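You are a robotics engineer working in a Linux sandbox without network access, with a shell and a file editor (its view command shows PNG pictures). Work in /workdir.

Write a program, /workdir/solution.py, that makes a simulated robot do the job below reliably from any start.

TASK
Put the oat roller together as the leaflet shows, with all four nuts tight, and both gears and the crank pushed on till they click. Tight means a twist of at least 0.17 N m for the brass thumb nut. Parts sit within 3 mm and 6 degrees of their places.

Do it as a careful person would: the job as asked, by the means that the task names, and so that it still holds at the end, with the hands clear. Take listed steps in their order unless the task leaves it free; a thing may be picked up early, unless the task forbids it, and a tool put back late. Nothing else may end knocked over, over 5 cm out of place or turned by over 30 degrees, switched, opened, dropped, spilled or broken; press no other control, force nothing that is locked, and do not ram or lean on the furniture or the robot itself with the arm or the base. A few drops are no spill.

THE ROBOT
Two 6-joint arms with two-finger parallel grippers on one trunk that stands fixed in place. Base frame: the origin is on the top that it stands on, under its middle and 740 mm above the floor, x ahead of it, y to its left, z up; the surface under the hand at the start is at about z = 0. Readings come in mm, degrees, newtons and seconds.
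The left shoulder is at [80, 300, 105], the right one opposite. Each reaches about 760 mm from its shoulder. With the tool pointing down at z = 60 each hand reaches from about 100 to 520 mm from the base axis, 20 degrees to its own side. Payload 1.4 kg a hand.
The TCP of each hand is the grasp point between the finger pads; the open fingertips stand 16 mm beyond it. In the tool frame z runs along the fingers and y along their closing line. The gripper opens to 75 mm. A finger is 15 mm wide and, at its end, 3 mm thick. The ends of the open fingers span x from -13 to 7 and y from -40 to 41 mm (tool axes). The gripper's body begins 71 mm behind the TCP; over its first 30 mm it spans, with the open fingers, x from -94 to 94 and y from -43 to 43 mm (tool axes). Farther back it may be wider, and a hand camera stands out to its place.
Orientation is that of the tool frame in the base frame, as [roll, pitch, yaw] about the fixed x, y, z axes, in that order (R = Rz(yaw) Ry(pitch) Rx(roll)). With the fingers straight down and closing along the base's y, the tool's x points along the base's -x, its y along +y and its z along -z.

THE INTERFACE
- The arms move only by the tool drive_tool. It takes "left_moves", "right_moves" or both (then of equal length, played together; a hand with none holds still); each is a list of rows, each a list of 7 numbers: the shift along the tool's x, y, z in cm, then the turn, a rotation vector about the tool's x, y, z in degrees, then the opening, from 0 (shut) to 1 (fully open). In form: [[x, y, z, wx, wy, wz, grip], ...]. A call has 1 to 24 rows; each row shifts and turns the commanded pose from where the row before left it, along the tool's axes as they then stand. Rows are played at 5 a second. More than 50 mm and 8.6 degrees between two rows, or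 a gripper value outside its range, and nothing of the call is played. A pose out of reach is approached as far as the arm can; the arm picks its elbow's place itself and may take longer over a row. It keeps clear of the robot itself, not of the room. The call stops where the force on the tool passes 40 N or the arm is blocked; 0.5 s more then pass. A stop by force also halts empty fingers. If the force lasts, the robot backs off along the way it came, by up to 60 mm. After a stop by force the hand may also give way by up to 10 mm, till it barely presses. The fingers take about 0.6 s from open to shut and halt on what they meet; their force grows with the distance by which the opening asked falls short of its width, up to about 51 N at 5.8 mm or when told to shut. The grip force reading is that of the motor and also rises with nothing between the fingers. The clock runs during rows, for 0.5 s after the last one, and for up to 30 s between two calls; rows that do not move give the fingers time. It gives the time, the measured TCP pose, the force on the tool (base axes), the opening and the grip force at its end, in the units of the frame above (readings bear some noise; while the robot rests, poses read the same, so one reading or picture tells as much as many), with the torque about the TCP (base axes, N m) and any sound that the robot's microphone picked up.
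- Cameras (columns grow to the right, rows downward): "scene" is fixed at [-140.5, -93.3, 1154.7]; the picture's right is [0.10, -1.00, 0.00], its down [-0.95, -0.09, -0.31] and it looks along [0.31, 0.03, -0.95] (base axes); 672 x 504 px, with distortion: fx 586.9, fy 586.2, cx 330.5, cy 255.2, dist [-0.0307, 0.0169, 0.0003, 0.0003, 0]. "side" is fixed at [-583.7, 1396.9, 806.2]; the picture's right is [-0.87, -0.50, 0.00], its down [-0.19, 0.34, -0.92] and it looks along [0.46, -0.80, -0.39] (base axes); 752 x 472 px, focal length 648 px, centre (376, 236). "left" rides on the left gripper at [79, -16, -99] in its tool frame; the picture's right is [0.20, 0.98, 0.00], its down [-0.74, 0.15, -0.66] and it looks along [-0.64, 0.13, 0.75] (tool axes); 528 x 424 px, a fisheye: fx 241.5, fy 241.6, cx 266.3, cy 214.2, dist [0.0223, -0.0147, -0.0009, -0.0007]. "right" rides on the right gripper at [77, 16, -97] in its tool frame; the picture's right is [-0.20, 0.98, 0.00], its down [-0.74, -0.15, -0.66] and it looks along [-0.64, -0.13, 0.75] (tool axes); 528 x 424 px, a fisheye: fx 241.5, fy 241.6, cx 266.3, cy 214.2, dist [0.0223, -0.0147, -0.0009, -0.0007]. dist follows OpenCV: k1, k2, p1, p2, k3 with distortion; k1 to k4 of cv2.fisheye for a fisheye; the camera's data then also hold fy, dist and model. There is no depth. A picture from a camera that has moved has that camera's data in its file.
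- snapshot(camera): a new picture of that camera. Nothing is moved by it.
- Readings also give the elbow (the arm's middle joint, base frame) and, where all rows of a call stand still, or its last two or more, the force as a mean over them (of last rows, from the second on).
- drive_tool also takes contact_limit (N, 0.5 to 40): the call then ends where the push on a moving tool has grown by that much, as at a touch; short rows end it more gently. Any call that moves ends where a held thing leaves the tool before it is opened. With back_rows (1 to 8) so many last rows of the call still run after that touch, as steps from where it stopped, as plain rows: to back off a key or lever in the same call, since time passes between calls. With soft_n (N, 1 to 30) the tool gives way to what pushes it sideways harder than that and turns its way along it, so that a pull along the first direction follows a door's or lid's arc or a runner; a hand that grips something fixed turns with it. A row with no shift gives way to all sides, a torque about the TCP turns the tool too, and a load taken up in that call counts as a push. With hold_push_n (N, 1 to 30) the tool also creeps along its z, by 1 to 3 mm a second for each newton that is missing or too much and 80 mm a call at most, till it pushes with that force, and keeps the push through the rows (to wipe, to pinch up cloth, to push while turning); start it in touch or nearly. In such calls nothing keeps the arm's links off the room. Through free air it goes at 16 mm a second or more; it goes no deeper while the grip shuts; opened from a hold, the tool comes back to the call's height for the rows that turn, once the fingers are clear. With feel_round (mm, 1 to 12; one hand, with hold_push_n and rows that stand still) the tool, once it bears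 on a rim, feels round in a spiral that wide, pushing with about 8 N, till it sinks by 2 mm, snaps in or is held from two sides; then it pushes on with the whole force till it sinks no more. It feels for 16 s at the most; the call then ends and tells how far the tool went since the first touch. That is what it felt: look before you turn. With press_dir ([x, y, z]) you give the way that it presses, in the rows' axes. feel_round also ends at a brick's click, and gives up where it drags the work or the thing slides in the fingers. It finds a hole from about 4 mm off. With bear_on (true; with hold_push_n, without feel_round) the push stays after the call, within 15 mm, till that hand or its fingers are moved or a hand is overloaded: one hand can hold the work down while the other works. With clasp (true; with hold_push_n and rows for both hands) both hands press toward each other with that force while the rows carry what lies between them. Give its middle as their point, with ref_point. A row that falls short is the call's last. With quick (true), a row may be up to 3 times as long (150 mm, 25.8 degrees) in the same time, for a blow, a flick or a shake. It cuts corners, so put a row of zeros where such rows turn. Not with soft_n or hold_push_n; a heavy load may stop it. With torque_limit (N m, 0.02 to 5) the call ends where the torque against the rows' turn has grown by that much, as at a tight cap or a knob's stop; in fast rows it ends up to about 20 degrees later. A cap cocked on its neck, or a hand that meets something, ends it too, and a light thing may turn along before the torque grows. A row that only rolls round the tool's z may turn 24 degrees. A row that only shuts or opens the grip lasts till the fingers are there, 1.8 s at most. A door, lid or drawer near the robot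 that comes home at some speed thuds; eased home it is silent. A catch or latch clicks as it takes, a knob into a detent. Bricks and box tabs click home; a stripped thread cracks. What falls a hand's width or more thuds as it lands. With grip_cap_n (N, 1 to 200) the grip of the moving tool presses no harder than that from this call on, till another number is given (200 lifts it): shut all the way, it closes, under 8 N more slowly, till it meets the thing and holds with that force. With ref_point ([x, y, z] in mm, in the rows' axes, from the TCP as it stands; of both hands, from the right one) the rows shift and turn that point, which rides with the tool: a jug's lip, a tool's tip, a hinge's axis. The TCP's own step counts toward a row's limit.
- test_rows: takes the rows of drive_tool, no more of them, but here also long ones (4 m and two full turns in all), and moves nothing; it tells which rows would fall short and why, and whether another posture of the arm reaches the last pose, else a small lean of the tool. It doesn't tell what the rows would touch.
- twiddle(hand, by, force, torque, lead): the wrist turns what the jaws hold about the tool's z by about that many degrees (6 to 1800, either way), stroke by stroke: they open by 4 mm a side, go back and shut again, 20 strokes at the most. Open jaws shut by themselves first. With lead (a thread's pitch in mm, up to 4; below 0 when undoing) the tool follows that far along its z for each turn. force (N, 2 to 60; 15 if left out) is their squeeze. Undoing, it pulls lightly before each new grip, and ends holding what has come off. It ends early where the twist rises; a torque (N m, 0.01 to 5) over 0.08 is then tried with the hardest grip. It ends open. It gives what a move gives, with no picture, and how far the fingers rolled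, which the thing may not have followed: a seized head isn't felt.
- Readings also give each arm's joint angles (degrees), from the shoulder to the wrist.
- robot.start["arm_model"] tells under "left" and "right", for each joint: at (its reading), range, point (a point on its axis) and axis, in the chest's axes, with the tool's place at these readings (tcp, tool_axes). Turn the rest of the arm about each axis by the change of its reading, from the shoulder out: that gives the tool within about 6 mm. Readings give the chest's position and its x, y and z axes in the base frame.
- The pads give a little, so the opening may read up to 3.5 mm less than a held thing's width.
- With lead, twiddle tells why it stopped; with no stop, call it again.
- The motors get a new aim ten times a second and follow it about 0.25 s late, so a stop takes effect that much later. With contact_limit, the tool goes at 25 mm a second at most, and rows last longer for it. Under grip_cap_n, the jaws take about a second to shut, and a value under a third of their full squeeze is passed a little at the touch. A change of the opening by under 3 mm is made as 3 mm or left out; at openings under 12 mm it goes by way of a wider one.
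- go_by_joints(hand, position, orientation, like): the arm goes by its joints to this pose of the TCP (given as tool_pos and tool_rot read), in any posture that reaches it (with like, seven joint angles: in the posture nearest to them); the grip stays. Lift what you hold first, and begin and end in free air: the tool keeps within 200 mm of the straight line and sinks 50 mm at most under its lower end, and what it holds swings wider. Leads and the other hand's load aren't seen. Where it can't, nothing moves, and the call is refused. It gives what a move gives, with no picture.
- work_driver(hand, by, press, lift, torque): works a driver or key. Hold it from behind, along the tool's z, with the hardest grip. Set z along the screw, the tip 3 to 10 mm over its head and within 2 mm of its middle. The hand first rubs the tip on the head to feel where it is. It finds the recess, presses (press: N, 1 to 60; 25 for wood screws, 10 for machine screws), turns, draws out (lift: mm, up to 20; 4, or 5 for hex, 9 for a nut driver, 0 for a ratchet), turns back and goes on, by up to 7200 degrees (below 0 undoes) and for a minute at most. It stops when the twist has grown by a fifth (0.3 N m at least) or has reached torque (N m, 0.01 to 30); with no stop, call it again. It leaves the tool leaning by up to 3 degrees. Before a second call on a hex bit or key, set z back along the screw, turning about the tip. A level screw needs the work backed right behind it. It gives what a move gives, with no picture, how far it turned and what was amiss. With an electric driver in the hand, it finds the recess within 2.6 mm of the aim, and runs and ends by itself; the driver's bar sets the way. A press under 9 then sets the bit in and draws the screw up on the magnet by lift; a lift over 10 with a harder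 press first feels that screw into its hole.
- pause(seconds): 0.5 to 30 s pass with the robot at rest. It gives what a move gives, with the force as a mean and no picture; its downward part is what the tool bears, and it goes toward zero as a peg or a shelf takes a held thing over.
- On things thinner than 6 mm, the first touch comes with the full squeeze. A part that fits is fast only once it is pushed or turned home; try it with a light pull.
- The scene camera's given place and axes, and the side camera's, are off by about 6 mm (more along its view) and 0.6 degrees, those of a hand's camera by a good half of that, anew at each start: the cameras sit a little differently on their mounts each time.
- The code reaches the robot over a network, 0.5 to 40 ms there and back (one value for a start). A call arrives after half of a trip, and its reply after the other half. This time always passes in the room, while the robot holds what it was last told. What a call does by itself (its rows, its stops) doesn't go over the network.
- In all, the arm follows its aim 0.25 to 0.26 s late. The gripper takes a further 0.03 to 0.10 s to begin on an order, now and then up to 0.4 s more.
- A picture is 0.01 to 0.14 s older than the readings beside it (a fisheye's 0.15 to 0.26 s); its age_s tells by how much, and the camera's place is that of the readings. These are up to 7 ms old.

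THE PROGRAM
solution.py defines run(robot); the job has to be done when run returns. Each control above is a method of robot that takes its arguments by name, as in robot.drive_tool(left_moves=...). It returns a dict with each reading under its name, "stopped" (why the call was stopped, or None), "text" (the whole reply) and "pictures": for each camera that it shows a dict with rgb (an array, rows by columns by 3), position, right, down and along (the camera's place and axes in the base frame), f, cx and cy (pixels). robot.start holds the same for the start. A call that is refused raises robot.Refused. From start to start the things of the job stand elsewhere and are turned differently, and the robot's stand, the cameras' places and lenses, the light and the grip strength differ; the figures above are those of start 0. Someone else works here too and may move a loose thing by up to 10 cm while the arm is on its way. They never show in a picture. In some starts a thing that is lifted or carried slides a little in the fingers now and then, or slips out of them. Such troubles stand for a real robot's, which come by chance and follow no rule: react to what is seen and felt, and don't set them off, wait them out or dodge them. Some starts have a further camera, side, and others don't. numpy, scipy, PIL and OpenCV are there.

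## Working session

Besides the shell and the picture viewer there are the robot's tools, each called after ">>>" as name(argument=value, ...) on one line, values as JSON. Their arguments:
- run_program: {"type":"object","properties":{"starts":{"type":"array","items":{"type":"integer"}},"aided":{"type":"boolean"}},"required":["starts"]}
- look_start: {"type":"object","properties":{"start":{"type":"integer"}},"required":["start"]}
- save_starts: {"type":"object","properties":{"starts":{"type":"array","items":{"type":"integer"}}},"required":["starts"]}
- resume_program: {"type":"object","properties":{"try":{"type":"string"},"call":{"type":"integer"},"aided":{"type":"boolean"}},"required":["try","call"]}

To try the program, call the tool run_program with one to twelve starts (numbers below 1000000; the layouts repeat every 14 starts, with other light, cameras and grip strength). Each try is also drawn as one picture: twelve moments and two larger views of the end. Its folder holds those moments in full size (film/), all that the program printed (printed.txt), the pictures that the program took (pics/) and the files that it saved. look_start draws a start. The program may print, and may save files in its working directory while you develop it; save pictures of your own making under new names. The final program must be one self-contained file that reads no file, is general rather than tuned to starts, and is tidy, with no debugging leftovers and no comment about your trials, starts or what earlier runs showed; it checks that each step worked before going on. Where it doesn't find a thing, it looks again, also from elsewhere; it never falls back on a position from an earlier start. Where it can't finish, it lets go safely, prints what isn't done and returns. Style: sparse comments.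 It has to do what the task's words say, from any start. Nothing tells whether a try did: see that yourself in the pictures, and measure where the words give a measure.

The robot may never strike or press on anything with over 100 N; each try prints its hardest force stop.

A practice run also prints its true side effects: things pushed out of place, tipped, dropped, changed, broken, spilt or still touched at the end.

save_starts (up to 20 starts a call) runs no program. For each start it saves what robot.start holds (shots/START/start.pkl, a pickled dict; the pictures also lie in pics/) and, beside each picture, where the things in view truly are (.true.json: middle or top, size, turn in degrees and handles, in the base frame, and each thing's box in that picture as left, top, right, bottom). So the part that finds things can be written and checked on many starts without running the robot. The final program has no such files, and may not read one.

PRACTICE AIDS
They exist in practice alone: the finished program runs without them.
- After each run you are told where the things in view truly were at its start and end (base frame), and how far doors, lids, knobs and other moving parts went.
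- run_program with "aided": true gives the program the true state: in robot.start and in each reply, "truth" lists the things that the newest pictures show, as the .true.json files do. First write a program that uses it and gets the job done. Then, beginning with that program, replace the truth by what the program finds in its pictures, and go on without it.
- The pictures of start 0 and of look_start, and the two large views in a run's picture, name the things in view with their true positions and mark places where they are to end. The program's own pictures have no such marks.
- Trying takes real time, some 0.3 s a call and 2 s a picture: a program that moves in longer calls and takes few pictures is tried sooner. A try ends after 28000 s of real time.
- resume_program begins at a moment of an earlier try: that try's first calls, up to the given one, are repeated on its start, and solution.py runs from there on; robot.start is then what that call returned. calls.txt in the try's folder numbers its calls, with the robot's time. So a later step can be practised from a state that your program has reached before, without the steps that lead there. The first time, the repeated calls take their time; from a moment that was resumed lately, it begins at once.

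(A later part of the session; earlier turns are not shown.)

```bash
cd /workdir; cat src/k_haul.py
```

```text
# ---------------------------------------------------------------- bringing the base to where it can be worked on

SWING = 170.0
XS, YS, YAWS = np.arange(-40, 810, 10.0), np.arange(-760, 770, 10.0), np.arange(0, 360, 6.0)
RELAY_COST = 1.5
AWKWARD = ('box', *CLICKING)


def spin(v, angle):
    c, s = np.cos(angle), np.sin(angle)
    return np.stack([c * v[..., 0] - s * v[..., 1], s * v[..., 0] + c * v[..., 1]], -1)


def trail(stud, step, pieces=4):
    """How the base (x, y, yaw in radians, from where it stood) swings behind a stud that is drawn along a step."""
    states, yaw = [], np.zeros(stud.shape[:-1])
    for k in range(pieces):
        lever = unit(spin(stud, yaw))
        yaw = yaw + (lever[..., 0] * step[..., 1] - lever[..., 1] * step[..., 0]) / pieces / SWING
        states.append(np.concatenate([stud + step * (k + 1) / pieces - spin(stud, yaw), yaw[..., None]], -1))
    return np.stack(states, -2)


STROKES = np.array([(stud, length * spin(unit(stud), np.radians(angle))) for stud in STUDS
                    for angle in range(-100, 101, 25) for length in (45, 80, 120)])
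TRAILS = trail(STROKES[:, 0], STROKES[:, 1])


def flat_pose(state):
    return moved(rz(np.degrees(state[..., 2])), state * [1, 1, 0])


def flat_state(T):
    return np.r_[T[:2, 3], np.radians(yaw_of(T))]


def onward(state, move):
    return np.concatenate([state[..., :2] + spin(move, state[..., 2]), state[..., 2:] + move[..., 2:]], -1)


def cell(state):
    return (np.round(np.degrees(state[..., 2]) / 6).astype(int) % len(YAWS),
            *(np.clip(np.round((state[..., k] - ticks[0]) / 10).astype(int), 0, len(ticks) - 1) for k, ticks in enumerate((XS, YS))))


def contacts(outlines, margin):
    """For each yaw and place of the base, one bit for each outline that it comes near."""
    ring = margin * spin(np.array([1.0, 0]), np.arange(8) * np.pi / 4)
    plate = (np.array(list(product((-85, 85), (-72, 72))))[:, None] + ring).reshape(-1, 2)
    bits = np.zeros((len(YAWS), len(XS), len(YS)), np.int32)
    for k, outline in enumerate(outlines):
        outline = outline[ConvexHull(outline[:, :2]).vertices, :2] - (XS[0], YS[0])
        for layer, yaw in zip(bits, np.radians(YAWS)):
            P = np.round(1.6 * (outline[:, None] + spin(plate, yaw)).reshape(-1, 2)[:, ::-1]).astype(np.int32)
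            layer |= cv2.fillConvexPoly(np.zeros_like(layer), cv2.convexHull(P), 1 << k, shift=4)
    return bits


def outline(thing):
    return apply(thing.pose, thing.shape.hull)


def earlier(kind):
    return list(SEATS)[:list(SEATS).index(kind)]


def kit_of(kinds, T=np.eye(4)):
    return [(shape_of('base'), T)] + [(shape_of(kind), T @ seat.goal) for kind in kinds for seat in SEATS[kind]]


class Hauler(Mover):
    def seat_table(self, arm, kind):
        """The cost of seating a part, by the base's distance from an arm and its turn."""
        place, goals = SEATS[kind][0], SEATS[kind][0].goals(kind)[::2]
        kit = np.vstack([apply(T, shape.skin[0]) for shape, T in kit_of(earlier(kind))])
        kit = kit[np.linalg.norm(kit - apply(place.goal, shape_of(kind).middle), axis=1) < 140]
        bases = np.array([shift(*arm.chain.foot[:2]) @ shift(r) for r in range(180, 661, 20)])[:, None] @ rz(np.arange(0, 360, 10.0))
        table, there = np.full(bases.shape[:2], 9.0), SimpleNamespace(push=place.push, out=bases[..., :3, :3] @ place.out, turns=place.turns)
        for grip, goal in product(grips_for(*self.world.of(kind)), goals):
            G, hand = goal @ grip.tool, hand_shape(round(grip.opening(2)), arm.chain.sign)
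            path = place.paths(G)
            if G[2, 2] < -0.15 and all(hand_room(hand, T, kit) > 2 for T in path):
                cost = grip.cost + 0.6 * G[2, 1] ** 2 + strain(arm, bases[..., None, :, :] @ path[[0, 3, 4]]).max(-1)
                np.minimum(table, cost + place_costs(arm, there, goal, bases @ G), out=table)
        return table + 0.3 * beyond(table, 0, 3) ** 2 + 0.3 * maximum_filter(table, 3, mode=('nearest', 'wrap'))

    def awkwardness(self):
        """For each yaw and place of the base, what it would cost to put the kit together there."""
        yaw, P, parts = np.radians(YAWS)[:, None, None], np.dstack(np.meshgrid(XS, YS, indexing='ij')), np.inf
        for arm in self.arms:
            d, r = P - arm.chain.foot[:2], reach_of(arm, P)
            turned = np.degrees(yaw - np.arctan2(d[..., 1], d[..., 0])) % 360
            at = np.clip(np.round((r - 180) / 20).astype(int), 0, 24), np.round(turned / 10).astype(int) % 36
            tables = [self.seat_table(arm, kind) for kind in AWKWARD]
            parts = np.minimum(parts, np.float32([table[at] + beyond(r, 320, 470) / 30 for table in tables]))
        cost = 0.6 * parts.sum(0)
        cost += (beyond(np.min([reach_of(arm, P) for arm in self.arms], 0), 0, 440) / 25) ** 2
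        cost += (beyond(np.linalg.norm(P, axis=-1), 255, np.inf) / 25) ** 2
        tall = floor_map(apply(self.world.of('leaflet')[0].pose, shape_of('leaflet').skin[0]), [(*a.chain.foot[:2], 52) for a in self.arms])
        for ahead, room in ((0, 175), (150, 110), (220, 110)):
            cost += np.minimum((beyond(tall(P + spin(np.array([ahead, 0]), yaw)), room, np.inf) / 20) ** 2, 9)
        for thing in self.loose():
            cost += 0.6 * np.all([(reach_of(arm, thing.middle) > 640) | (reach_of(arm, P) > 520) for arm in self.arms], 0)
            arm = min(self.arms, key=lambda a: reach_of(a, thing.middle))
            if reach_of(arm, thing.middle) > 560 or thing.kind in ROLLERS:
                lane = floor_map(np.linspace(arm.chain.foot, thing.middle, 200))
                cost += np.minimum((beyond(lane(P), 150, np.inf) / 40) ** 2, 3) * (reach_of(arm, thing.middle) > 480)
        for corner, side in product(product((-85, 85), (-72, 72)), self.table):
            cost[P @ side[:2] + spin(np.array(corner), yaw) @ side[:2] + side[2] > 25] = np.inf
        return cost

    def hindrance(self, state):
        """How much harder than is usual the awkward parts would be to fit, with the base at a state."""
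        T, skip, total = flat_pose(state), [self.base] + self.loose(), 0
        for kind in ('black roller', *AWKWARD):
            rooms, grips = [Room(arm, skip, kit_of(earlier(kind), T), True, -1.0) for arm in self.arms], grips_for(*self.world.of(kind))
            costs = sorted(way.cost for room in rooms for way in place_choices(room, kind, SEATS[kind][0].on(T), grips).some(4))
            total += beyond(np.mean((costs + [9, 7])[:2]), 0, 4.5 if kind in CLICKING else 3)
            log('HINDRANCE', kind, state * [1, 1, 57.3], np.round(costs[:3], 1))  #D
        return total

    def settled_route(self, awkward, stuck, barred):
        """A route for the base whose end has been tried out in detail; what is learnt goes into `awkward`."""
        for _ in range(12):
            route = self.base_route(awkward, stuck, barred)
            end = route[1][-1]
            if self.tried_ends[cell(end)]:
                break
            extra, turn = self.hindrance(end), (YAWS - np.degrees(end[2]) + 180) % 360 - 180
            apart = np.sqrt((turn[:, None, None] / 14) ** 2 + ((XS[:, None] - end[0]) / 45) ** 2 + ((YS - end[1]) / 45) ** 2)
            awkward += extra * np.exp(-apart ** 2)
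            self.tried_ends |= apart < 0.3
            if extra < 0.6:
                break
        return route

    def base_route(self, awkward, stuck, barred):
        """The cheapest strokes for the base, the states that it passes, and the things that must make way."""
        free = [t for t in self.loose() if t.kind not in ROLLERS and t not in stuck and min(reach_of(a, t.middle) for a in self.arms) < 640]
        fixed = [outline(t) for t in self.world.known if t not in free and t is not self.base]
        fixed += [*np.split(FOOT_PLATES, 2), np.array(list(product((-100, 45), (-45, 45))))]
        blocked = (contacts(fixed, 8) > 0) | (awkward == np.inf)
        touched, crowded = (contacts(list(map(outline, free)), margin) for margin in (6, 26))
        finish = awkward + 1.5 * (contacts(fixed, 26) > 0)
        hope = np.where(blocked, np.inf, finish).astype(np.float32)
        for _, (axis, step) in product(range(36), enumerate((0.13, 0.07, 0.07))):
            np.minimum(hope, np.minimum(np.roll(hope, 1, axis), np.roll(hope, -1, axis)) + np.float32(step), out=hope)
        start = flat_state(self.base.pose)
        states, cost, bits, strokes = start[None], np.zeros(1), np.zeros(1, np.int32), np.zeros((1, 0), int)
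        best = np.inf, [], 0
        for depth in range(12):
            last = bits | crowded[cell(states)] * bool(depth)
            total = cost + RELAY_COST * np.bitwise_count(last) + np.minimum(finish[cell(states)], 1e4)
            if total.min() < best[0]:
                best = total.min(), strokes[total.argmin()], last[total.argmin()]
            passed = onward(states[:, None, None], TRAILS)
            ends = [states[:, None, :2] + spin(v, states[:, None, 2]) for v in (STROKES[:, 0], STROKES.sum(1))]
            effort = np.min([sum((beyond(reach_of(arm, end), 230, 520) / 70) ** 2 for end in ends) for arm in self.arms], 0)
            allowed = (effort < 9) & ~blocked[cell(passed)].any(-1)
            if not depth:
                allowed[0, barred] = False
            i, k = np.nonzero(allowed)
            states, cost, strokes = passed[i, k, -1], cost[i] + 1 + effort[i, k], np.c_[strokes[i], k]
            bits = bits[i] | np.bitwise_or.reduce(touched[cell(passed[i, k])], -1)
            order = np.argsort(cost + RELAY_COST * np.bitwise_count(bits) + hope[cell(states)])
            order = order[np.sort(np.unique(np.ravel_multi_index([c[order] // 2 for c in cell(states)], hope.shape), return_index=True)[1])][:2500]
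            states, cost, bits, strokes = states[order], cost[order], bits[order], strokes[order]
            if not len(order) or cost.min() + hope.min() > best[0]:
                break
        passed = [start]
        for k in best[1]:
            passed += list(onward(passed[-1], TRAILS[k]))
        log('ROUTE', round(best[0], 1), list(best[1]), 'from', start * [1, 1, 57.3], 'to', passed[-1] * [1, 1, 57.3], round(finish[cell(passed[-1])], 1), round(hope.min(), 1), [t.kind for k, t in enumerate(free) if best[2] >> k & 1])  #D
        return list(best[1]), passed, [t for k, t in enumerate(free) if best[2] >> k & 1]

    def reserve(self, states):
        end = flat_pose(states[-1])
        self.reserved = [(*apply(flat_pose(state), (x, y, 0))[:2], 52) for state in states for x, y in product((-52, 0, 52), (-38, 38))]
        self.reserved += [(*apply(end, (x, 0, 0))[:2], r) for x, r in ((0, 135), (130, 55), (190, 55))]

    def haul_ways(self, stroke):
        base, (stud, step) = self.base, STROKES[stroke]
        grips = [g for g in grips_of('base') if np.allclose(g.centre[:2], stud)]
        force, ways = base.pose[:3, :3] @ np.r_[3.5 * unit(step), 10], []
        for arm in self.arms:
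            ends = []
            for T in (base.pose, base.pose @ flat_pose(TRAILS[stroke, -1])):
                room, G = Room(arm, (base,), [(base.shape, T)], True), T @ np.array([g.tool for g in grips])[:, None]
                stretched = beyond(arm.joints_for(G, False)[0][..., 2], 72, np.inf) / 6
                ends.append(Choices(room, grips, pick_paths(G), (6, 4), wrench(arm, G, force) + stretched))
            ways += cheapest(*ends)
        return by_cost(ways)

    def haul(self, stroke, way):
        """Takes most of the base's weight at one stud and draws it along the table; True if it followed."""
        base, arm, (stud, step) = self.base, way.arm, STROKES[stroke]
        self.grasp(base, way)
        arm.fingers(0)
        if not 1.5 < arm.opening < 8:
            raise Trouble('the grip on a stud failed')
        B, point, tool = base.pose, apply(inv(arm.hold.tool), arm.hold.centre), inv(base.pose) @ arm.pose
        start, push = apply(arm.pose, point), (point, B[:3, :3] @ np.r_[5 * unit(step), 19])
        way_points = moved(B @ flat_pose(TRAILS[stroke]) @ tool, 4 * UP)
        if arm.line(moved(B @ tool, 4 * UP), 3, trust=0, push=push):
            log('lift', arm.opening, apply(arm.pose, point) - start, arm.force, arm.torque, round(gap(arm.pose, B @ tool)[1], 1))  #D
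            arm.follow(arm.joints_for(way_points)[0], 2 if reach_of(arm, start) > 540 else 7, trust=0, push=push)
        log('hauled', arm.opening, apply(arm.pose, point) - apply(way_points[-1], point), arm.force, arm.torque, round(gap(arm.pose, way_points[-1])[1], 1), arm.stopped)  #D
        T = B @ flat_pose(trail(stud, ((apply(arm.pose, point) - start) @ B[:3, :3])[:2])[-1])
        self.world.put(base, T, None, spread((0.05, 0.05, 2 + np.linalg.norm(step) / 20), (2, 2, 0.1)), shift(*stud))
        arm.line(T @ tool, 3, trust=0)
        arm.fingers(arm.hold.opening(way.spare))
        arm.resync()
        arm.retreat(42)
        self.sight(arm, base)
        log('after', flat_state(T) * [1, 1, 57.3], flat_state(base.pose) * [1, 1, 57.3], base.match, 'planned', flat_state(B @ flat_pose(TRAILS[stroke, -1])) * [1, 1, 57.3], 'stud', stud, 'step', step)  #D
        return np.linalg.norm(apply(base.pose, arm.hold.centre) - start) > 14

    def bring_base(self):
        awkward, stuck, barred, hauls = self.awkwardness(), [], [], 0
        self.tried_ends = np.zeros(awkward.shape, bool)
        for _ in range(36):
            in_the_way = []
            try:
                self.review()
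                strokes, states, in_the_way = self.settled_route(awkward, stuck, barred)
                if not strokes or hauls > 13:
                    break
                self.reserve(states)
                if in_the_way:
                    in_the_way.sort(key=lambda t: np.linalg.norm(t.middle - self.base.middle))
                    self.put_aside(in_the_way[0])
                    continue
                barred.append(strokes[0])
                for way in self.haul_ways(strokes[0])[:1]:
                    barred, hauls = [] if self.haul(strokes[0], way) else barred, hauls + 1
            except Trouble as trouble:
                stuck += [t for t in in_the_way[:1] if not t.lost]
                self.recover(trouble)
        self.reserve([flat_state(self.base.pose)])

    def recover(self, trouble):
        """Frees the hands after a step went wrong."""
        log('TROUBLE', repr(trouble), traceback.format_exc() if not isinstance(trouble, Trouble) else '')  #D
        if self.tried:
            self.tried.cost, self.tried = self.tried.cost + 0.8, None
        for arm in self.arms:
            arm.resync()
            if arm.held:
                self.put_back(arm)
            elif arm.pose[2, 3] < 230:
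                if arm.grip < arm.opening - 1:
                    arm.fingers(arm.opening + 10)
                arm.retreat(30)

    def put_back(self, arm):
        thing, place = arm.held, arm.place
        if place and place.left(thing.pose) < place.entry + 8 and gap(place.at(place.left(thing.pose)), thing.pose)[0] < 12:
            arm.line(place.at(place.entry + 16 - place.left(thing.pose), arm.pose), 4, trust=0)
        self.check_hold(arm, 2)
        tool = inv(thing.stood) @ moved(thing.stood, overhang(arm, thing.stood) * UP) @ inv(thing.rel)
        grip, room = Grip(tool, arm.hold.centre, arm.hold.width, 0), Room(arm, alone=True, slack=2.5)
        if place_choices(room, thing.kind, Place(thing.stood), [grip]).some(1):
            return self.set_down(arm, thing.stood)
        found = self.best_stop(thing, [SimpleNamespace(arm=arm, grip=grip, cost=0)])
        if not found:
            raise Trouble('there is no room for the %s' % thing.kind)
        self.set_down(arm, found[1])
```

```bash
cd /workdir; cat src/l_job.py
```

```text
# ---------------------------------------------------------------- the job

CARRIERS = {'fluted roller': 'frame', 'black roller': 'frame', 'white gear': 'black roller', 'brass gear': 'fluted roller',
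            'crank': 'fluted roller', 'hopper': 'bar', 'lid': 'hopper'}
RING = rz(np.arange(0, 360, 60.0))[:, :3, 0]
PRESS_SPOTS = {'frame': [(0, -30, 82), (0, 0, 82), (0, 30, 82)], 'bar': [(0, -26, 9.8), (0, 26, 9.8)],
               'white gear': 9 * RING + (0, 0, 12), 'brass gear': 10 * RING + (0, 0, 12), 'crank': [(17, 0, 0), (17, 0, -5)]}
CLOSING_SPOTS = {'frame': [(2.6, 0, 16), (2.6, 0, 26)], 'bar': [(0, 0, 5), (0, -20, 5), (0, 20, 5)]}
ASIDE = {'box': 2.2, 'fluted roller': 2.8, 'black roller': 2.8, 'hopper': 2.8, 'lid': 2.8}
NUT_TRAVEL = 1960


def swing_of(crank):
    return np.degrees(twist_of(inv(crank.seat.goal) @ crank.rel)[0])


class Job(Hauler):
    def anchor(self, kind):
        """The kit's frame as it is given by the parts that a kind of part sits on."""
        carriers = self.world.of(CARRIERS.get(kind))
        if not carriers:
            return self.base.pose
        own = [(-40, 0, 0), (40, 0, 0)] if len(carriers) == 1 else [(0, 0, 0)]
        due, found = (np.vstack([apply(T, own) for T in poses]) for poses in zip(*[(t.seat.goal, t.rel) for t in carriers]))
        angle = np.angle(complex(*(found[1] - found[0])[:2]) / complex(*(due[1] - due[0])[:2]), True)
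        return self.base.pose @ shift(*found.mean(0)) @ rz(angle) @ shift(*-due.mean(0))

    def fetch(self, kind, seats):
        """Gets a part into a hand that can put it in one of the seats: (arm, seat)."""
        relays = cleared = 0
        for _ in range(12):
            self.review()
            things, places = self.loose(kind), [seat.on(self.anchor(kind)) for seat in seats]
            direct, takers = self.carry_ways(things, places), self.place_ways(things[0], places)
            log('FETCH', kind, [round(w.cost, 1) for w in direct[:3]], [round(w.cost, 1) for w in takers[:3]])  #D
            least = takers[0].cost if takers else np.inf

            def easier(skip):
                return [way for way in self.place_ways(things[0], places, skip) if way.cost < least - 1.3]

            if least > 3.2 + cleared and self.make_way(easier, ()):
                cleared += 1
            elif not takers and not direct:
                break
            else:
                thing = direct[0].thing if direct else min(things, key=lambda t: np.linalg.norm(t.middle - self.base.middle))
                if not direct or not relays and direct[0].cost > least + 3.5:
                    givers, relays = self.lay_hold(thing), relays + 1
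                    if not direct and self.carry_ways([thing], places) or self.relay(thing, givers, takers):
                        continue
                    if not direct and relays > 3:
                        break
                    if not direct:
                        self.put_aside(thing, [(*thing.middle[:2], 60)])
                        continue
                self.pick(direct[0].thing, direct[0])
                return direct[0].arm, seats[direct[0].place]
        raise Trouble('the %s cannot be brought to its place' % kind)

    def mount(self, kind):
        taken = [t.seat.goal[:3, 3] for t in self.world.of(kind) if t.seat]
        arm, seat = self.fetch(kind, [s for s in SEATS[kind] if not any(np.allclose(s.goal[:3, 3], p) for p in taken)])
        thing, arm.clicked = arm.held, False
        turn, spare = self.insert(arm, lambda: seat.on(self.anchor(kind)))
        place = seat.on(self.anchor(kind))
        if kind == 'box':
            self.lower_box(arm, place, turn, spare)
        elif kind in CLICKING:
            self.push_on(arm, place, turn)
        else:
            if kind == 'frame':
                self.slide(arm, place, turn, 4, within=3.5)
                arm.line(moved(place.at(2), place.lean) @ turn @ inv(thing.rel), 3, trust=0)
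            if not self.slide(arm, place, turn, place.short, place.lean) and place.left(thing.pose) > place.short + 6:
                raise Trouble('the %s sticks on its way in' % kind)
        thing.seat, thing.clicked = copy(seat), arm.clicked
        thing.seat.goal = moved(seat.goal, seat.home) @ (np.eye(4) if kind == 'crank' else turn)
        self.let_go(arm, arm.hold.opening(spare), self.base)
        return thing, arm

    def lower_box(self, arm, place, turn, spare):
        """Brings the box down clear of the back stop, as far as the hand allows, and then up against it."""
        room, tool = Room(arm, alone=True), turn @ inv(arm.held.rel)
        clear = [d for d in (0.5, 3) if room.crowding(place.at(d, moved(place.goal, place.home) @ tool)[None], arm.hold.opening(spare)) < np.inf]
        short = min(clear + [place.short])
        if not self.slide(arm, place, turn, short + 1.5, within=2.5):
            raise Trouble('the box sticks on its way in')
        arm.line(moved(place.at(short), place.lean) @ tool, 2, trust=0, rest=3)

    def push_on(self, arm, place, turn):
        """Slides the held part along its shaft and pushes till it clicks, or as hard as the wrist can."""
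        thing = arm.held
        if place.left(thing.pose) > 5:
            self.slide(arm, place, turn, 3.5, within=2.5)
        if place.left(thing.pose) > 8:
            raise Trouble('the %s sticks on its shaft' % thing.kind)
        if not arm.clicked:
            self.push(arm, place.goal @ turn @ inv(thing.rel), thing.rel[:3, 3], place.out, (6, 12, 18, 24, 30))

    def inspect(self, arm, thing):
        """Fits a part that was put in to a new picture, starting from each of the ways in which it may sit."""
        home, view = thing.seat.on(inv(self.base.pose) @ self.anchor(thing.kind)), View(arm.picture())
        arm.look(view, thing)
        sd = np.hypot(home.play, spread(0.8, 0.3 + 1.7 * np.abs(home.out @ home.goal[:3, :3])))
        guesses, trials = [home.goal, thing.rel, home.at(4), home.at(8)], []
        if thing.kind == 'crank':
            swing = twist_of(inv(home.goal) @ thing.rel)[0]
            guesses, sd[0] = [home.at(d) @ rx(np.degrees(swing) * k) for d in (0, 3.5) for k in (1, 0.5, 0)], 0.12
        for T in guesses:
            saved, P = self.world.keep(), self.world.P.copy()
            self.world.put(thing, T, self.base, sd)
            self.world.observe(arm, view, [thing])
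            trials.append(((thing.match or 0) + 0.03 * (not trials), thing.match, self.world.keep(), self.world.P))
            self.world.P = P
            self.world.correct(saved, np.zeros(len(P)))
        _, thing.match, saved, self.world.P = max(trials, key=lambda trial: trial[0])
        self.world.correct(saved, np.zeros(len(self.world.P)))
        log('inspect', np.round([t[0] for t in trials], 2))  #D
        wider = [spread((0, k, k) if thing.kind in ROLLERS else (k, k, k * (thing.kind not in ROUND)), k) for k in (2.5, 6)]
        self.world.widen(arm, view, thing, wider, shift(*thing.shape.middle))

    def misfit(self, thing):
        """How far a part is from home along its way in and across it, and by what angle."""
        kind, place = thing.kind, thing.seat.on(self.anchor(thing.kind))
        axis = 0 if kind in (*ROLLERS, 'crank') else 2
        tilt = np.degrees(np.arccos(min(place.goal[:3, axis] @ thing.pose[:3, axis], 1)))
        aside, angle = gap(place.at(place.left(thing.pose)), thing.pose)
        log('MISFIT', kind, thing.match, np.round([place.left(thing.pose), aside, tilt, angle], 1), self.off(thing, place, np.eye(4)))  #D
        return place.left(thing.pose), aside, angle if kind in ('box', 'hopper', 'lid') else tilt

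    def sits(self, thing):
        left, aside, angle = self.misfit(thing)
        return left < 2 and aside < ASIDE.get(thing.kind, 5) and angle < (8 if thing.kind in ROUND else 4.5)

    def check(self, thing, arm):
        """Looks how a part sits, from more sides if that is in doubt; False if it does not show."""
        self.world.loosen(self.base, spread((0, 0, 0.3), (0.5, 0.5, 0)))
        sights, shun, before = [], None, thing.rel
        for _ in range(3):
            arm, thing.rel = arm or self.vantage(thing.middle, 170, shun), before
            self.inspect(arm, thing)
            if (thing.match or 0) > 0.42:
                fine = self.sits(thing) or thing.kind == 'nut' and not thing.clicked and self.misfit(thing)[1] < 2.5
                if fine and thing.match > 0.55:
                    return True
                sights.append((thing.match + 0.08 * fine, thing.rel))
                if len(sights) > 1:
                    break
            shun, arm = arm.camera[:3, 3], None
        thing.rel = max(sights, key=lambda sight: sight[0])[1] if sights else before
        return bool(sights)

    def finish(self, thing, arm):
        """Checks that a part is home, and presses or screws it home or takes it up again if it is not."""
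        kind, seat = thing.kind, thing.seat
        for tries in range(5):
            if not self.check(thing, arm):
                if self.has_fallen(thing):
                    break
                thing.rel = seat.goal
            (left, aside, angle), place = self.misfit(thing), seat.on(self.anchor(kind))
            if self.sits(thing) and (thing.clicked or kind not in (*CLICKING, 'nut') or kind in CLICKING and tries > 1):
                return
            if kind == 'nut' and aside < 5:
                arm = self.screw(thing, arm)
            elif kind == 'box' and left < 2 and angle < 4.5 and tries < 2:
                arm = self.shove(thing, place.goal, (0, -77.5, 22), -self.base.pose[:3, 1])
            elif kind in PRESS_SPOTS and aside < 5:
                spots = np.array(PRESS_SPOTS[kind], float)
                heights = apply(thing.rel, spots) @ seat.out
                forces = (8, 16, 24, 32, 40, 48) if kind in CLICKING else (5, 10 + 5 * tries)
                arm = self.press(thing, place, spots[heights > heights.max() - 1.2], forces, 14 * (kind in ROUND))
                thing.clicked |= arm.clicked
            else:
                self.take_out(thing, place)
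                break
        raise Trouble('the %s does not sit right' % kind)

    def take_out(self, thing, place):
        self.world.hand_over(thing, None)
        thing.seat = None
        for way in self.pick_ways(thing)[:1]:
            self.pick(thing, way)
            way.arm.place = place

    def close_up(self, thing):
        """Pushes a frame or bar inward against its studs, so that the shafts stand out far enough for the gears to click."""
        side = np.sign(thing.rel[0, 3])
        out = side * self.base.pose[:3, 0]
        spots = np.array(CLOSING_SPOTS[thing.kind]) + 8 * np.round(out @ thing.pose[:3, :3])
        arm = self.press(thing, Place(moved(thing.pose, -1.5 * out), out=out), spots, (7, 12, 18, 25), lean=84, enough=11)
        self.world.put(thing, moved(thing.seat.goal, (-0.7 * side, 0, 0)), self.base, 0.7 * thing.seat.play)
        for roller in self.world.of(*ROLLERS):
            self.world.loosen(roller, spread(0, (0.7, 0, 0)))
        self.world.loosen(self.base, spread((0, 0, 0.3), (1, 1, 0)))
        arm.look()
        show_truth(self, thing.kind, *ROLLERS)  #D

    def hang(self, crank):
        """Swings the crank down to hang straight."""
        for _ in range(3):
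            swing = swing_of(crank)
            log('SWING', swing)  #D
            if abs(swing) < 3:
                return
            side, goal = np.sign(swing), crank.pose @ rx(-swing)
            self.check(crank, self.shove(crank, goal, (44, 11 * side, -55), side * goal[:3, 1]))

    def has_fallen(self, thing):
        """Whether a part that does not show in its seat lies on the table instead."""
        rel, spot = thing.rel, self.base.middle[:2]
        if self.find([thing], [self.shoot(self.scene)], (spot - 260, spot + 260), 0.8):
            thing.seat = None
            return True
        self.world.put(thing, rel, self.base, spread(1, 1))
        return False

    def sweep(self, arm, nut):
        """The longest clear arc of tool poses round a nut, in the tightening direction, with its worth."""
        room, found = Room(arm, (nut,), alone=True), [(-9, None)]
        axis = shift(*nut.pose[:2, 3], self.base.pose[2, 3] + BAR_TOP + 12.5)
        for lean in (-45, -35, -25, -15, 0):
            G = axis @ rz(-np.arange(0, 360, 10.0)) @ DOWN @ ry(lean) @ shift(z=-10)
            Q, margin = arm.joints_for(G, False)
            clear = [m > 5 and room.crowding(T[None], 34) < 1 for T, m in zip(G, margin)]
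            for i in np.flatnonzero(clear):
                arc = [i]
                for k in np.arange(i + 1, i + 19) % 36:
                    if not clear[k] or np.abs(Q[k] - Q[arc[-1]]).max() > 22:
                        break
                    arc.append(k)
                arc = arc[:len(arc) - 1 + len(arc) % 2]
                found.append((len(arc) + min(margin[arc].min(), 20) / 20 + lean / 100, G[arc]))
        return max(found, key=lambda f: f[0])

    def run_down(self, arm, nut, arc):
        """Spins a nut with quick, light strokes to just short of its seat."""
        aims = list(arm.chain.forward(arm.joints_for(arc[::2])[0]))
        for _ in range(50):
            count = min(len(aims), int((NUT_TRAVEL - nut.turned) / 20) + 1)
            if count < 3:
                break
            here = int(np.argmin([gap(arm.aim, A)[1] for A in aims]))
            back = [arm.aim] + aims[here::-1][1:] + aims[:1]
            done = arm.play(back + aims[:count], [34] * len(back) + [20] * count, quick=True)
            nut.turned += 20 * (count - 1 if done else np.argmin([gap(arm.aim, A)[1] for A in aims]))
            log('stroke', nut.turned, arm.stopped, round(self.twist(arm, nut), 2), arm.opening, arm.squeeze, arm.force)  #D
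        arm.resync()

    def twist(self, arm, nut):
        return arm.torque[2] + np.cross(arm.pose[:3, 3] - nut.pose[:3, 3], arm.force)[2] / 1000

    def tighten(self, arm, nut, arc):
        """Turns a nut on with the hardest grip until it resists well beyond the twist asked for."""
        Q = arm.joints_for(arc)[0]
        for _ in range(2500 // (10 * len(arc))):
            here = int(np.abs(Q - arm.q).sum(1).argmin())
            arm.fingers(34)
            arm.follow(Q[here::-1], trust=0, rest=1, quick=True)
            arm.fingers(0)
            if not 19 < arm.opening < 26:
                raise Trouble('the grip on a nut failed')
            arm.follow(Q[1:], trust=0, rest=0, torque_limit=0.22)
            log('tighten', arm.stopped, self.twist(arm, nut), arm.opening, arm.force, int(np.abs(Q - arm.q).sum(1).argmin()))  #D
            if arm.stopped or self.twist(arm, nut) > 0.18:
                T = arm.pose
                for extra in (4, 9, 14):
                    arm.line(shift(*nut.pose[:3, 3]) @ rz(-extra) @ shift(*-nut.pose[:3, 3]) @ T, trust=0, rest=0)
                    log('  more', extra, self.twist(arm, nut), arm.opening, arm.force)  #D
                    if self.twist(arm, nut) > 0.35:
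                        return True
        return False

    def screw(self, nut, near):
        self.world.pin(nut, nut.seat.at(nut.seat.left(nut.rel)), nut.seat.play)
        _, arc, arm = max(((*self.sweep(a, nut), a) for a in self.arms), key=lambda f: f[0] + 2 * (f[2] is near))
        if arc is None or len(arc) < 5:
            raise Trouble('a nut cannot be turned')
        log('ARC', arm.side, len(arc), arc[0][:3, 2])  #D
        start = int(np.argmin([gap(arm.pose, G)[1] for G in arc[::2]])) * 2
        self.go(arm, arm.joints_for(arc[start] @ shift(z=-30))[0], 34)
        arm.look()
        arc = moved(arc, apply(self.base.pose, nut.seat.goal[:3, 3]) + 12.5 * UP - apply(arc[0], (0, 0, 10)))
        arm.line(arc[start])
        arm.settle(arc[start], (0, 0, 10), within=0.6)
        self.run_down(arm, nut, arc)
        self.world.put(nut, nut.seat.at(0.5), self.base, spread((0.2, 0.2, 0.01), (0.2, 0.2, 2)))
        nut.clicked = self.tighten(arm, nut, arc)
        arm.resync()
        arm.fingers(34)
        arm.retreat()
        return arm

    def fit(self, kind):
        """Fits one more part of a kind."""
        thing, arm = next(((t, None) for t in self.world.of(kind) if t.seat and not t.done), None) or self.mount(kind)
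        self.finish(thing, arm)
        thing.done, self.tried = True, None
        if kind != 'crank':
            self.world.pin(thing, inv(self.base.pose) @ self.anchor(kind) @ thing.seat.goal, thing.seat.play)
        show_truth(self, kind)  #D

    def persist(self, step, *arguments, tries=6):
        for tries_left in range(tries)[::-1]:
            try:
                step(*arguments)
                log('STEP OK', step.__name__, [getattr(a, 'kind', a) for a in arguments], 'clock', Counter.last.get('clock'))  #D
                return
            except Exception as trouble:
                self.free_hands(trouble)
                if time.time() - T0 > TIME_CAP: raise  #D
                if not tries_left:
                    raise

    def free_hands(self, trouble):
        for _ in range(3):
            with suppress(Exception):
                return self.recover(trouble)
        for arm in self.arms:
            if arm.held:
                self.abandon(arm)

    def abandon(self, arm):
        """Swings the held thing to over a bare spot, lowers it until it meets something, and lets go."""
        thing, swings = arm.held, np.arange(-60, 61, 6.0)
        Q = arm.q + np.outer(swings, np.eye(6)[0])
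        spots = apply(arm.chain.forward(Q) @ thing.rel, thing.shape.middle)
        room = np.minimum(floor_map(Room(arm, alone=True).points)(spots), self.inside_table(spots))
        with suppress(Trouble):
            arm.travel(Q[np.argmax(np.minimum(room, 90) - np.abs(swings) / 4)])
        with suppress(Trouble):
            arm.line(moved(arm.pose, -outline(thing)[:, 2].min() * UP), 8, trust=0, contact_limit=5)
        thing.lost = True
        self.let_go(arm, arm.hold.opening(3), None)

    def finishing_touches(self, kind):
        """What is left to do once all parts of a kind are in: (step, part) pairs."""
        if kind == 'black roller':
            return [(self.close_up, frame) for frame in self.world.of('frame')]
        if kind == 'bar':
            return [(self.close_up, bar) for bar in self.world.of('bar') if bar.rel[0, 3] > 0]
        return [(self.hang, crank) for crank in self.world.of('crank') if kind == 'crank']

    def assemble(self):
        self.persist(self.survey)
        self.persist(self.bring_base)
        for kind in SEATS:
            checkpoint(self, kind.split()[0])  #D
            for _ in range(COUNT[kind]):
                self.persist(self.fit, kind)
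            for step, thing in self.finishing_touches(kind):
                with suppress(Exception):
                    self.persist(step, thing, tries=3)

    def stand_back(self):
        for arm in self.arms * 2:
            with suppress(Exception):
                self.park(arm)

    def shortcomings(self):
        for thing in (thing for kind in SEATS for thing in self.world.of(kind)):
            if not thing.done:
                yield 'a %s is not fitted' % thing.kind
            elif thing.kind in CLICKING and not thing.clicked:
                yield 'the %s was not heard to click' % thing.kind
            elif thing.kind == 'crank' and abs(swing_of(thing)) > 6:
                yield 'the crank does not hang straight'


def run(robot):
    robot = Counter(robot)  #D
    job = Job(robot)
    try:
        job.assemble()
    except Exception as trouble:
        log('STEP FAILED', traceback.format_exc()[-900:])  #D
        print('Stopped:', trouble)
    job.stand_back()
    missing = list(job.shortcomings())
    print('Not done: ' + '; '.join(missing) if missing else 'The oat roller is put together.')
    log('END', missing)  #D
```

```bash
cd /workdir; cat src/g_plan.py
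```

```text
# ---------------------------------------------------------------- keeping clear

def beads(a, b, radius, count):
    return np.c_[np.linspace(a, b, count), np.full(count, radius)]


LINK_BALLS = ((1, beads((0, 0, 130), (0, 0, 225), 38, 3)), (2, beads((0, 0, 0), (-50, 0, 10), 52, 2)),
              (2, beads((-60, 0, 50), (-60, 0, 245), 38, 6)), (3, beads((0, 0, 0), (0, 0, 74), 42, 3)),
              (3, beads((-55, 0, 74), (-55, 0, 74), 42, 1)))
FIXED_BALLS = np.vstack([beads((0, 0, 5), (0, 0, 25), 48, 2), beads((0, 0, 65), (0, 0, 65), 38, 1),
                         beads((0, 0, 75), (-165, 0, 600), 28, 22), beads((-70, 0, 560), (-110, 0, 780), 80, 4)]
                        + [beads((60, y, 10), (75, y, 110), 52, 4) for y in (-300, 300)])
PARKED = (-28, 70, 84, 90, 0)
FOOT_PLATES = np.array([(x, s * y, 4) for s in (-1, 1) for x in range(22, 103, 8) for y in range(200, 401, 8)], float)


def arm_balls(arm, q, hand=True):
    """Centres (..., n, 3) and radii (n) of the spheres round an arm and what it holds."""
    F = arm.links(q, False)
    sets = [(F[k], balls) for k, balls in LINK_BALLS]
    if hand:
        tool = F[5] @ shift(*TCP_FROM_WRIST)
        sets.append((tool, hand_shape(5 * int(np.ceil(arm.grip / 5)), arm.chain.sign).balls))
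        sets += [(tool @ t.rel, t.shape.balls) for t in arm.world.things if t.parent is arm]
    return np.concatenate([apply(T, b[:, :3]) for T, b in sets], -2), np.concatenate([b[:, 3] for _, b in sets])


def hand_room(shape, T, P):
    """The least room (mm) between the hand at T and the table or some points; its body counts as nearer than its fingers."""
    P, heights = apply(inv(T), P), apply(T, shape.hull)[:, 2] - 4 * (shape.hull[:, 2] < -20)
    return (shape.depth(P[shape.near(P, 14)]) - 4 * (np.arange(len(shape.solids)) >= 6)).min(initial=min(heights.min(), 12))


class Room:
    """Everything that one arm must keep clear of. `extra` holds (shape, pose) pairs that are not there yet."""

    def __init__(self, arm, skip=(), extra=(), alone=False, slack=0.0):
        self.arm, self.slack, world = arm, slack, arm.world
        solids = [(t.shape, t.pose) for t in world.things if t not in skip and not t.lost and t.parent is not arm]
        P = np.vstack([FOOT_PLATES] + [apply(T, shape.skin[0]) for shape, T in solids + list(extra)])
        P = P[P[:, 2] > 2]
        self.points = P[np.argsort(P[:, 1])]
        self.columns, self.tree = self.points.T.copy(), cKDTree(self.points, balanced_tree=False)
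        others = [] if alone else [np.column_stack(arm_balls(h, h.q)) for h in world.hands if h is not arm]
        self.balls = np.vstack([FIXED_BALLS] + [b + [0, 0, 0, 24] for b in others])
        self.wall = next((inv(t.pose)[0] for t in world.of('leaflet') if not t.lost), np.zeros(4))

    def wall_gaps(self, P):
        """How far points are from the wall behind the leaflet, and from what stands out of it higher up."""
        return np.interp(P[..., 2], (200, 340), (218, 150)) - P @ self.wall[:3] - self.wall[3]

    def ball_gaps(self, q):
        return self.gaps_round(*arm_balls(self.arm, q))

    def gaps_round(self, C, r):
        d = np.minimum(C[..., 2], self.wall_gaps(C))
        for group, reach in ((r > 25, 75), (r <= 25, 45)):
            d[..., group] = np.minimum(d[..., group], self.tree.query(C[..., group, :], distance_upper_bound=reach)[0])
        flat = C.reshape(-1, 3)
        near = self.balls[cKDTree(flat, balanced_tree=False).query(self.balls[:, :3], distance_upper_bound=160)[0] < self.balls[:, 3] + r.max() + 20]
        if len(near):
            d = np.minimum(d, (cdist(flat, near[:, :3]) - near[:, 3]).min(1).reshape(d.shape))
        for k in range(4):
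            d[..., 13:] = np.minimum(d[..., 13:], np.linalg.norm(C[..., 13:, :] - C[..., k, None, :], axis=-1) - r[k] - 8)
        return np.minimum(d - r, 20)

    def hand_gap(self, T, opening):
        shape = hand_shape(round(opening), self.arm.chain.sign)
        corners = apply(T, shape.hull)
        low, high = corners.min(0) - 14, corners.max(0) + 14
        x, _, z = strip = self.columns[:, slice(*np.searchsorted(self.columns[1], (low[1], high[1])))]
        return min(hand_room(shape, T, strip.T[(x > low[0]) & (x < high[0]) & (z > low[2])]), self.wall_gaps(corners).min())

    def crowding(self, poses, opening):
        """A cost for passing through these tool poses; infinite if something is in the way."""
        room, least = 12.0, 1 - self.slack
        for T in poses:
            room = min(room, self.hand_gap(T, opening))
            if room < least:
                return np.inf
        C, r = arm_balls(self.arm, self.arm.joints_for(poses, False)[0], False)
        room, covers = min(room, self.gaps_round(C, r).min()), hand_shape(round(opening), self.arm.chain.sign).balls
        for T, links in zip(poses, C):
            balls = np.vstack([self.balls, np.c_[links[:4], r[:4]]])
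            room = min(room, (cdist(balls[:, :3], apply(T, covers[:, :3])) - balls[:, 3:] - covers[:, 3]).min())
        C, r = np.vstack([C[-1], apply(poses[-1], covers[:, :3])]), np.r_[r, covers[:, 3]]
        from_other_arm = (np.linalg.norm(C[:, :2] - self.arm.chain.foot[:2] * (1, -1), axis=1) - r).min()
        return 4 / (max(room, 1) + 1) - 0.3 + max(1 - room, 0) + max(100 - from_other_arm, 0) / 20 if room >= least else np.inf

    def best(self, paths, costs, opening, patience=60):
        """Of some paths (n, k, 4, 4) of the tool, the cheapest one that can be followed: (cost, index)."""
        costs = costs + strain(self.arm, paths, self.slack).max(1)
        found = (np.inf, None)
        for i in np.argsort(costs)[:patience]:
            if costs[i] >= found[0] - 0.1:
                break
            cost = costs[i] + self.crowding(paths[i], opening)
            if cost < found[0]:
                found = (cost, i)
        return found

    def raised(self, q, lift, pull):
        """The posture q with the wrist lifted and drawn toward a middle distance."""
        foot = self.arm.chain.foot
        w = self.arm.chain.frames(q)[3][:3, 3] - foot
        r = w[0] * np.cos(np.radians(q[0])) + w[1] * np.sin(np.radians(self.arm.chain.sign * q[0])) - 20
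        w = np.array([max(r + pull * (210 - r), 40), w[2] + lift])
        d, fore = np.clip(np.linalg.norm(w), 150, 505), np.hypot(*FORE)
        elbow = np.arccos((d * d - UPPER ** 2 - fore ** 2) / (2 * UPPER * fore))
        shoulder = np.degrees(np.arctan2(*w) - np.arctan2(fore * np.sin(elbow), UPPER + fore * np.cos(elbow)))
        elbow = np.degrees(elbow) + STRAIGHT
        return np.clip([q[0], shoulder, elbow, q[1:4].sum() - shoulder - elbow, q[4], q[5]], Q_LOW + 4, Q_HIGH - 4)

    def route(self, a, b):
        """Joint waypoints from a to b that keep clear, or None."""
        ends = self.ball_gaps(np.array([a, b]))
        places = arm_balls(self.arm, np.array([a, b]))[0]

        def shortfall(Q, margin):
            C, r = arm_balls(self.arm, Q)
            need = [gaps - 2 + 0.2 * np.maximum(np.linalg.norm(C - c, axis=-1) - 45, 0) for gaps, c in zip(ends, places)]
            return np.max(np.minimum(np.minimum(*need), margin) - self.gaps_round(C, r))

        def clear(p, q, margin):
            key = frozenset((p.tobytes(), q.tobytes())), margin
            if key not in tried:
                Q = np.linspace(p, q, int(span(p, q) / 14) + 2)
                tried[key] = all(shortfall(part, margin) <= 0 for part in (Q[2::5], Q) if len(part))
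            return tried[key]

        def span(p, q):
            return np.abs(p - q) @ [6.5, 6, 5, 3.5, 2.5, 1.8]

        def length(way):
            return sum(map(span, way, way[1:]))

        def exits(q, margin):
            T = self.arm.chain.forward(q)
            asides = [T @ shift(z=-50)] + [moved(T, rz(a)[:3, :3] @ (45, 0, 15)) for a in range(0, 360, 45)]
            steps = [[q, p] for p, room in zip(*self.arm.chain.inverse(np.array(asides))) if room > 2]
            found = []
            for way in [[q]] + steps:
                if len(found) < 10 and clear(q, way[-1], margin):
                    lifted = [self.raised(way[-1], lift, pull) for lift in (40, 90, 150, 230) for pull in (0, 0.35, 1)]
                    found += [way] + [way + [p] for p in lifted if clear(way[-1], p, margin)]
            folded = (way + [np.r_[way[-1][0], PARKED]] for way in found)
            return found + list(islice((way for way in folded if clear(*way[-2:], margin)), 1))

        def explore(trees, margin, count):
            for k in range(count):
                own, other = trees[k % 2], trees[1 - k % 2]
                way, size = own[-1 - int(rng.random() ** 2 * len(own))], rng.random() ** 2
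                q = way[-1] + size * (rng.random(6) * (other[0][0] - way[-1]) + rng.normal(size=6) * [20, 8, 8, 30, 30, 30])
                q = self.raised(q, size * rng.uniform(0, 150), size * rng.random())
                if clear(way[-1], q, margin):
                    own.append(way + [q])
                    for mate in sorted(other, key=lambda w: span(w[-1], q))[:2]:
                        if clear(q, mate[-1], margin):
                            return (way + [q] + mate[::-1])[::1 - 2 * (k % 2)]
            return None

        def shortened(way, margin):
            if len(way) < 3:
                return way
            reach = next(k for k in range(len(way) - 1, 0, -1) if k == 1 or clear(way[0], way[k], margin))
            return way[:1] + shortened(way[reach:], margin)

        tried, rng = {}, self.arm.world.rng
        for margin, count in ((16, 250), (6, 1500)):
            if clear(a, b, margin):
                return np.array([a, b])
            trees = exits(a, margin), exits(b, margin)
            ways = sorted((p + q[::-1] for p, q in product(*trees)), key=length)
            if all(trees):
                ways = ways[:60] + ways[60::3] + [trees[0][-1] + trees[1][-1][::-1]]
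                way = next((way for way in ways if all(clear(p, q, margin) for p, q in zip(way, way[1:]))), None)
                way = way or explore(trees, margin, count)
                if way:
                    return np.array(shortened(way, margin))
        return None


def strain(arm, poses, slack=0.0):
    """A cost for tool poses near the joints' limits; infinite beyond them."""
    margin = arm.joints_for(poses, False)[1]
    return np.where(margin > 3 - slack, 8 / np.maximum(margin, 2.5), np.inf)


# ---------------------------------------------------------------- ways to hold things

class Grip:
    def __init__(self, tool, centre, width, cost):
        self.tool, self.centre, self.width, self.cost = tool, np.array(centre, float), width, cost

    def opening(self, spare):
        return max(self.width + 2 * spare, 13)


def grips(centre, closing, width, leans, depth, cost=0.0, flips=(0, 180)):
    """Grips from above (along the thing's -z), the contact `depth` beyond the TCP."""
    anchor = pose(np.array([np.cross(closing, (0, 0, -1)), closing, (0, 0, -1)]).T, centre)
    return [Grip(anchor @ rz(flip) @ ry(lean) @ shift(z=-depth), centre, width, cost + (lean / 55) ** 2)
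            for flip in flips for lean in leans]


@lru_cache(None)
def grips_of(kind):
    X, Y, leans = (1, 0, 0), (0, 1, 0), (-55, -47, -40, -30, -15, 0, 15, 30, 45)
    out = []
    if kind == 'frame':
        for y, z in ((-38, 68), (-26, 66), (0, 71), (26, 66), (38, 68)):
            out += grips((0, y, z), X, 15.8, leans, 7.5, abs(y) / 30)
    elif kind == 'box':
        out = grips((0, -70.5, 22), X, 18.8, leans, 7) + grips((0, -74.5, 23), X, 18.8, leans, 9, 0.5)
        for a in (-1, 1):
            out += grips((a * 26.8, 0, 35.5), X, 4.4, leans, 11.5, 0.6)
            for x, flip in ((-1.8, 0), (1.8, 180)):
                out += grips((x, a * 56.2, 36.5), Y, 4.4, (-20,), 12, 1.0, (flip,))
    elif kind in ROLLERS:
        for x, (depth, cost) in product((-8, 0, 8), ((8, 0), (12.5, 0.6))):
            out += grips((x, 0, 0), Y, 31, leans, depth, cost + abs(x) / 30)
        out += grips((0, 0, 12), X, 60, (-15, 0, 15), 12, 0.8) + grips((0, 0, 13.5), X, 60, (-45, -38, -28, 28), 13.5, 1.0)
    elif kind == 'bar':
        for az in range(0, 180, 15):
            out += grips((0, 0, 16.5), rz(az)[:3, 0], 4.8, (-15, 0, 15), 11.8, 0, (0,))
            out += grips((0, 0, 18), rz(az)[:3, 0], 4.8, (-45, -38, -28, 28), 13, 0.2, (0,))
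    elif kind == 'nut':
        out = grips((0, 0, 9.5), X, 23.5, leans[3:-1], 10, 0, (0,)) + grips((0, 0, 11), X, 23.5, leans, 13, 0.3, (0,))
    elif kind in ROUND:
        width = 35 if kind == 'white gear' else 27.5
        out = grips((0, 0, 7.5), X, width, leans[3:-1], 12, 0, (0,)) + grips((0, 0, 9), X, width, leans, 13.5, 0.3, (0,))
    elif kind == 'crank':
        lying = [grips((14, -z, 0), X, 6, leans, 10, z / 50) for z in (24, 32)] + [grips((40, -55, 0), Y, 22, leans, 9, 1)]
        for g, side in product(sum(lying, []), (90, -90)):
            turned = rx(90) if side > 0 else rx(90) @ ry(180) @ shift(-2 * g.centre[0])
            out.append(Grip(turned @ g.tool, apply(turned, g.centre), g.width, g.cost))
    elif kind == 'hopper':
        for k in (-20, 0, 20):
            out += grips((k, 44.5, 71.5), Y, 3, leans, 11.5, abs(k) / 30) + grips((52.5, k, 71.5), X, 3, leans, 11.5, 0.2 + abs(k) / 30)
    elif kind == 'lid':
        for az in range(0, 180, 15):
            out += grips((0, 0, 24), rz(az)[:3, 0], 25, leans, 8, 0, (0,))
    elif kind == 'base':
        for at, az in product(STUDS, range(0, 360, 30)):
            out += grips((*at, 100), rz(az)[:3, 0], 5.8, (-60, -45, -30, -15, 0), 2, 0, (0,))
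    own = shape_of(kind).skin[0]

    def clear(grip, opening, margin):
        return hand_shape(round(opening)).clears(apply(inv(grip.tool), own), margin)

    return [g for g in out if clear(g, g.width + 1.6, 0.1) and (clear(g, g.opening(6), 1) or clear(g, g.opening(3), 1))]


def grips_for(thing):
    """The grips that can be taken on a thing as it lies."""
    return [g for g in grips_of(thing.kind) if (thing.pose @ symmetries(thing.kind) @ g.tool)[:, 2, 2].min() < -0.25]


@lru_cache(None)
def symmetries(kind):
    if kind in ROLLERS:
        return rx(np.arange(0, 360, 10.0))
    return rz(np.arange(0, 360, 15.0 if kind in ROUND else 180.0 if kind in ('bar', 'hopper', 'lid') else 360.0))
```

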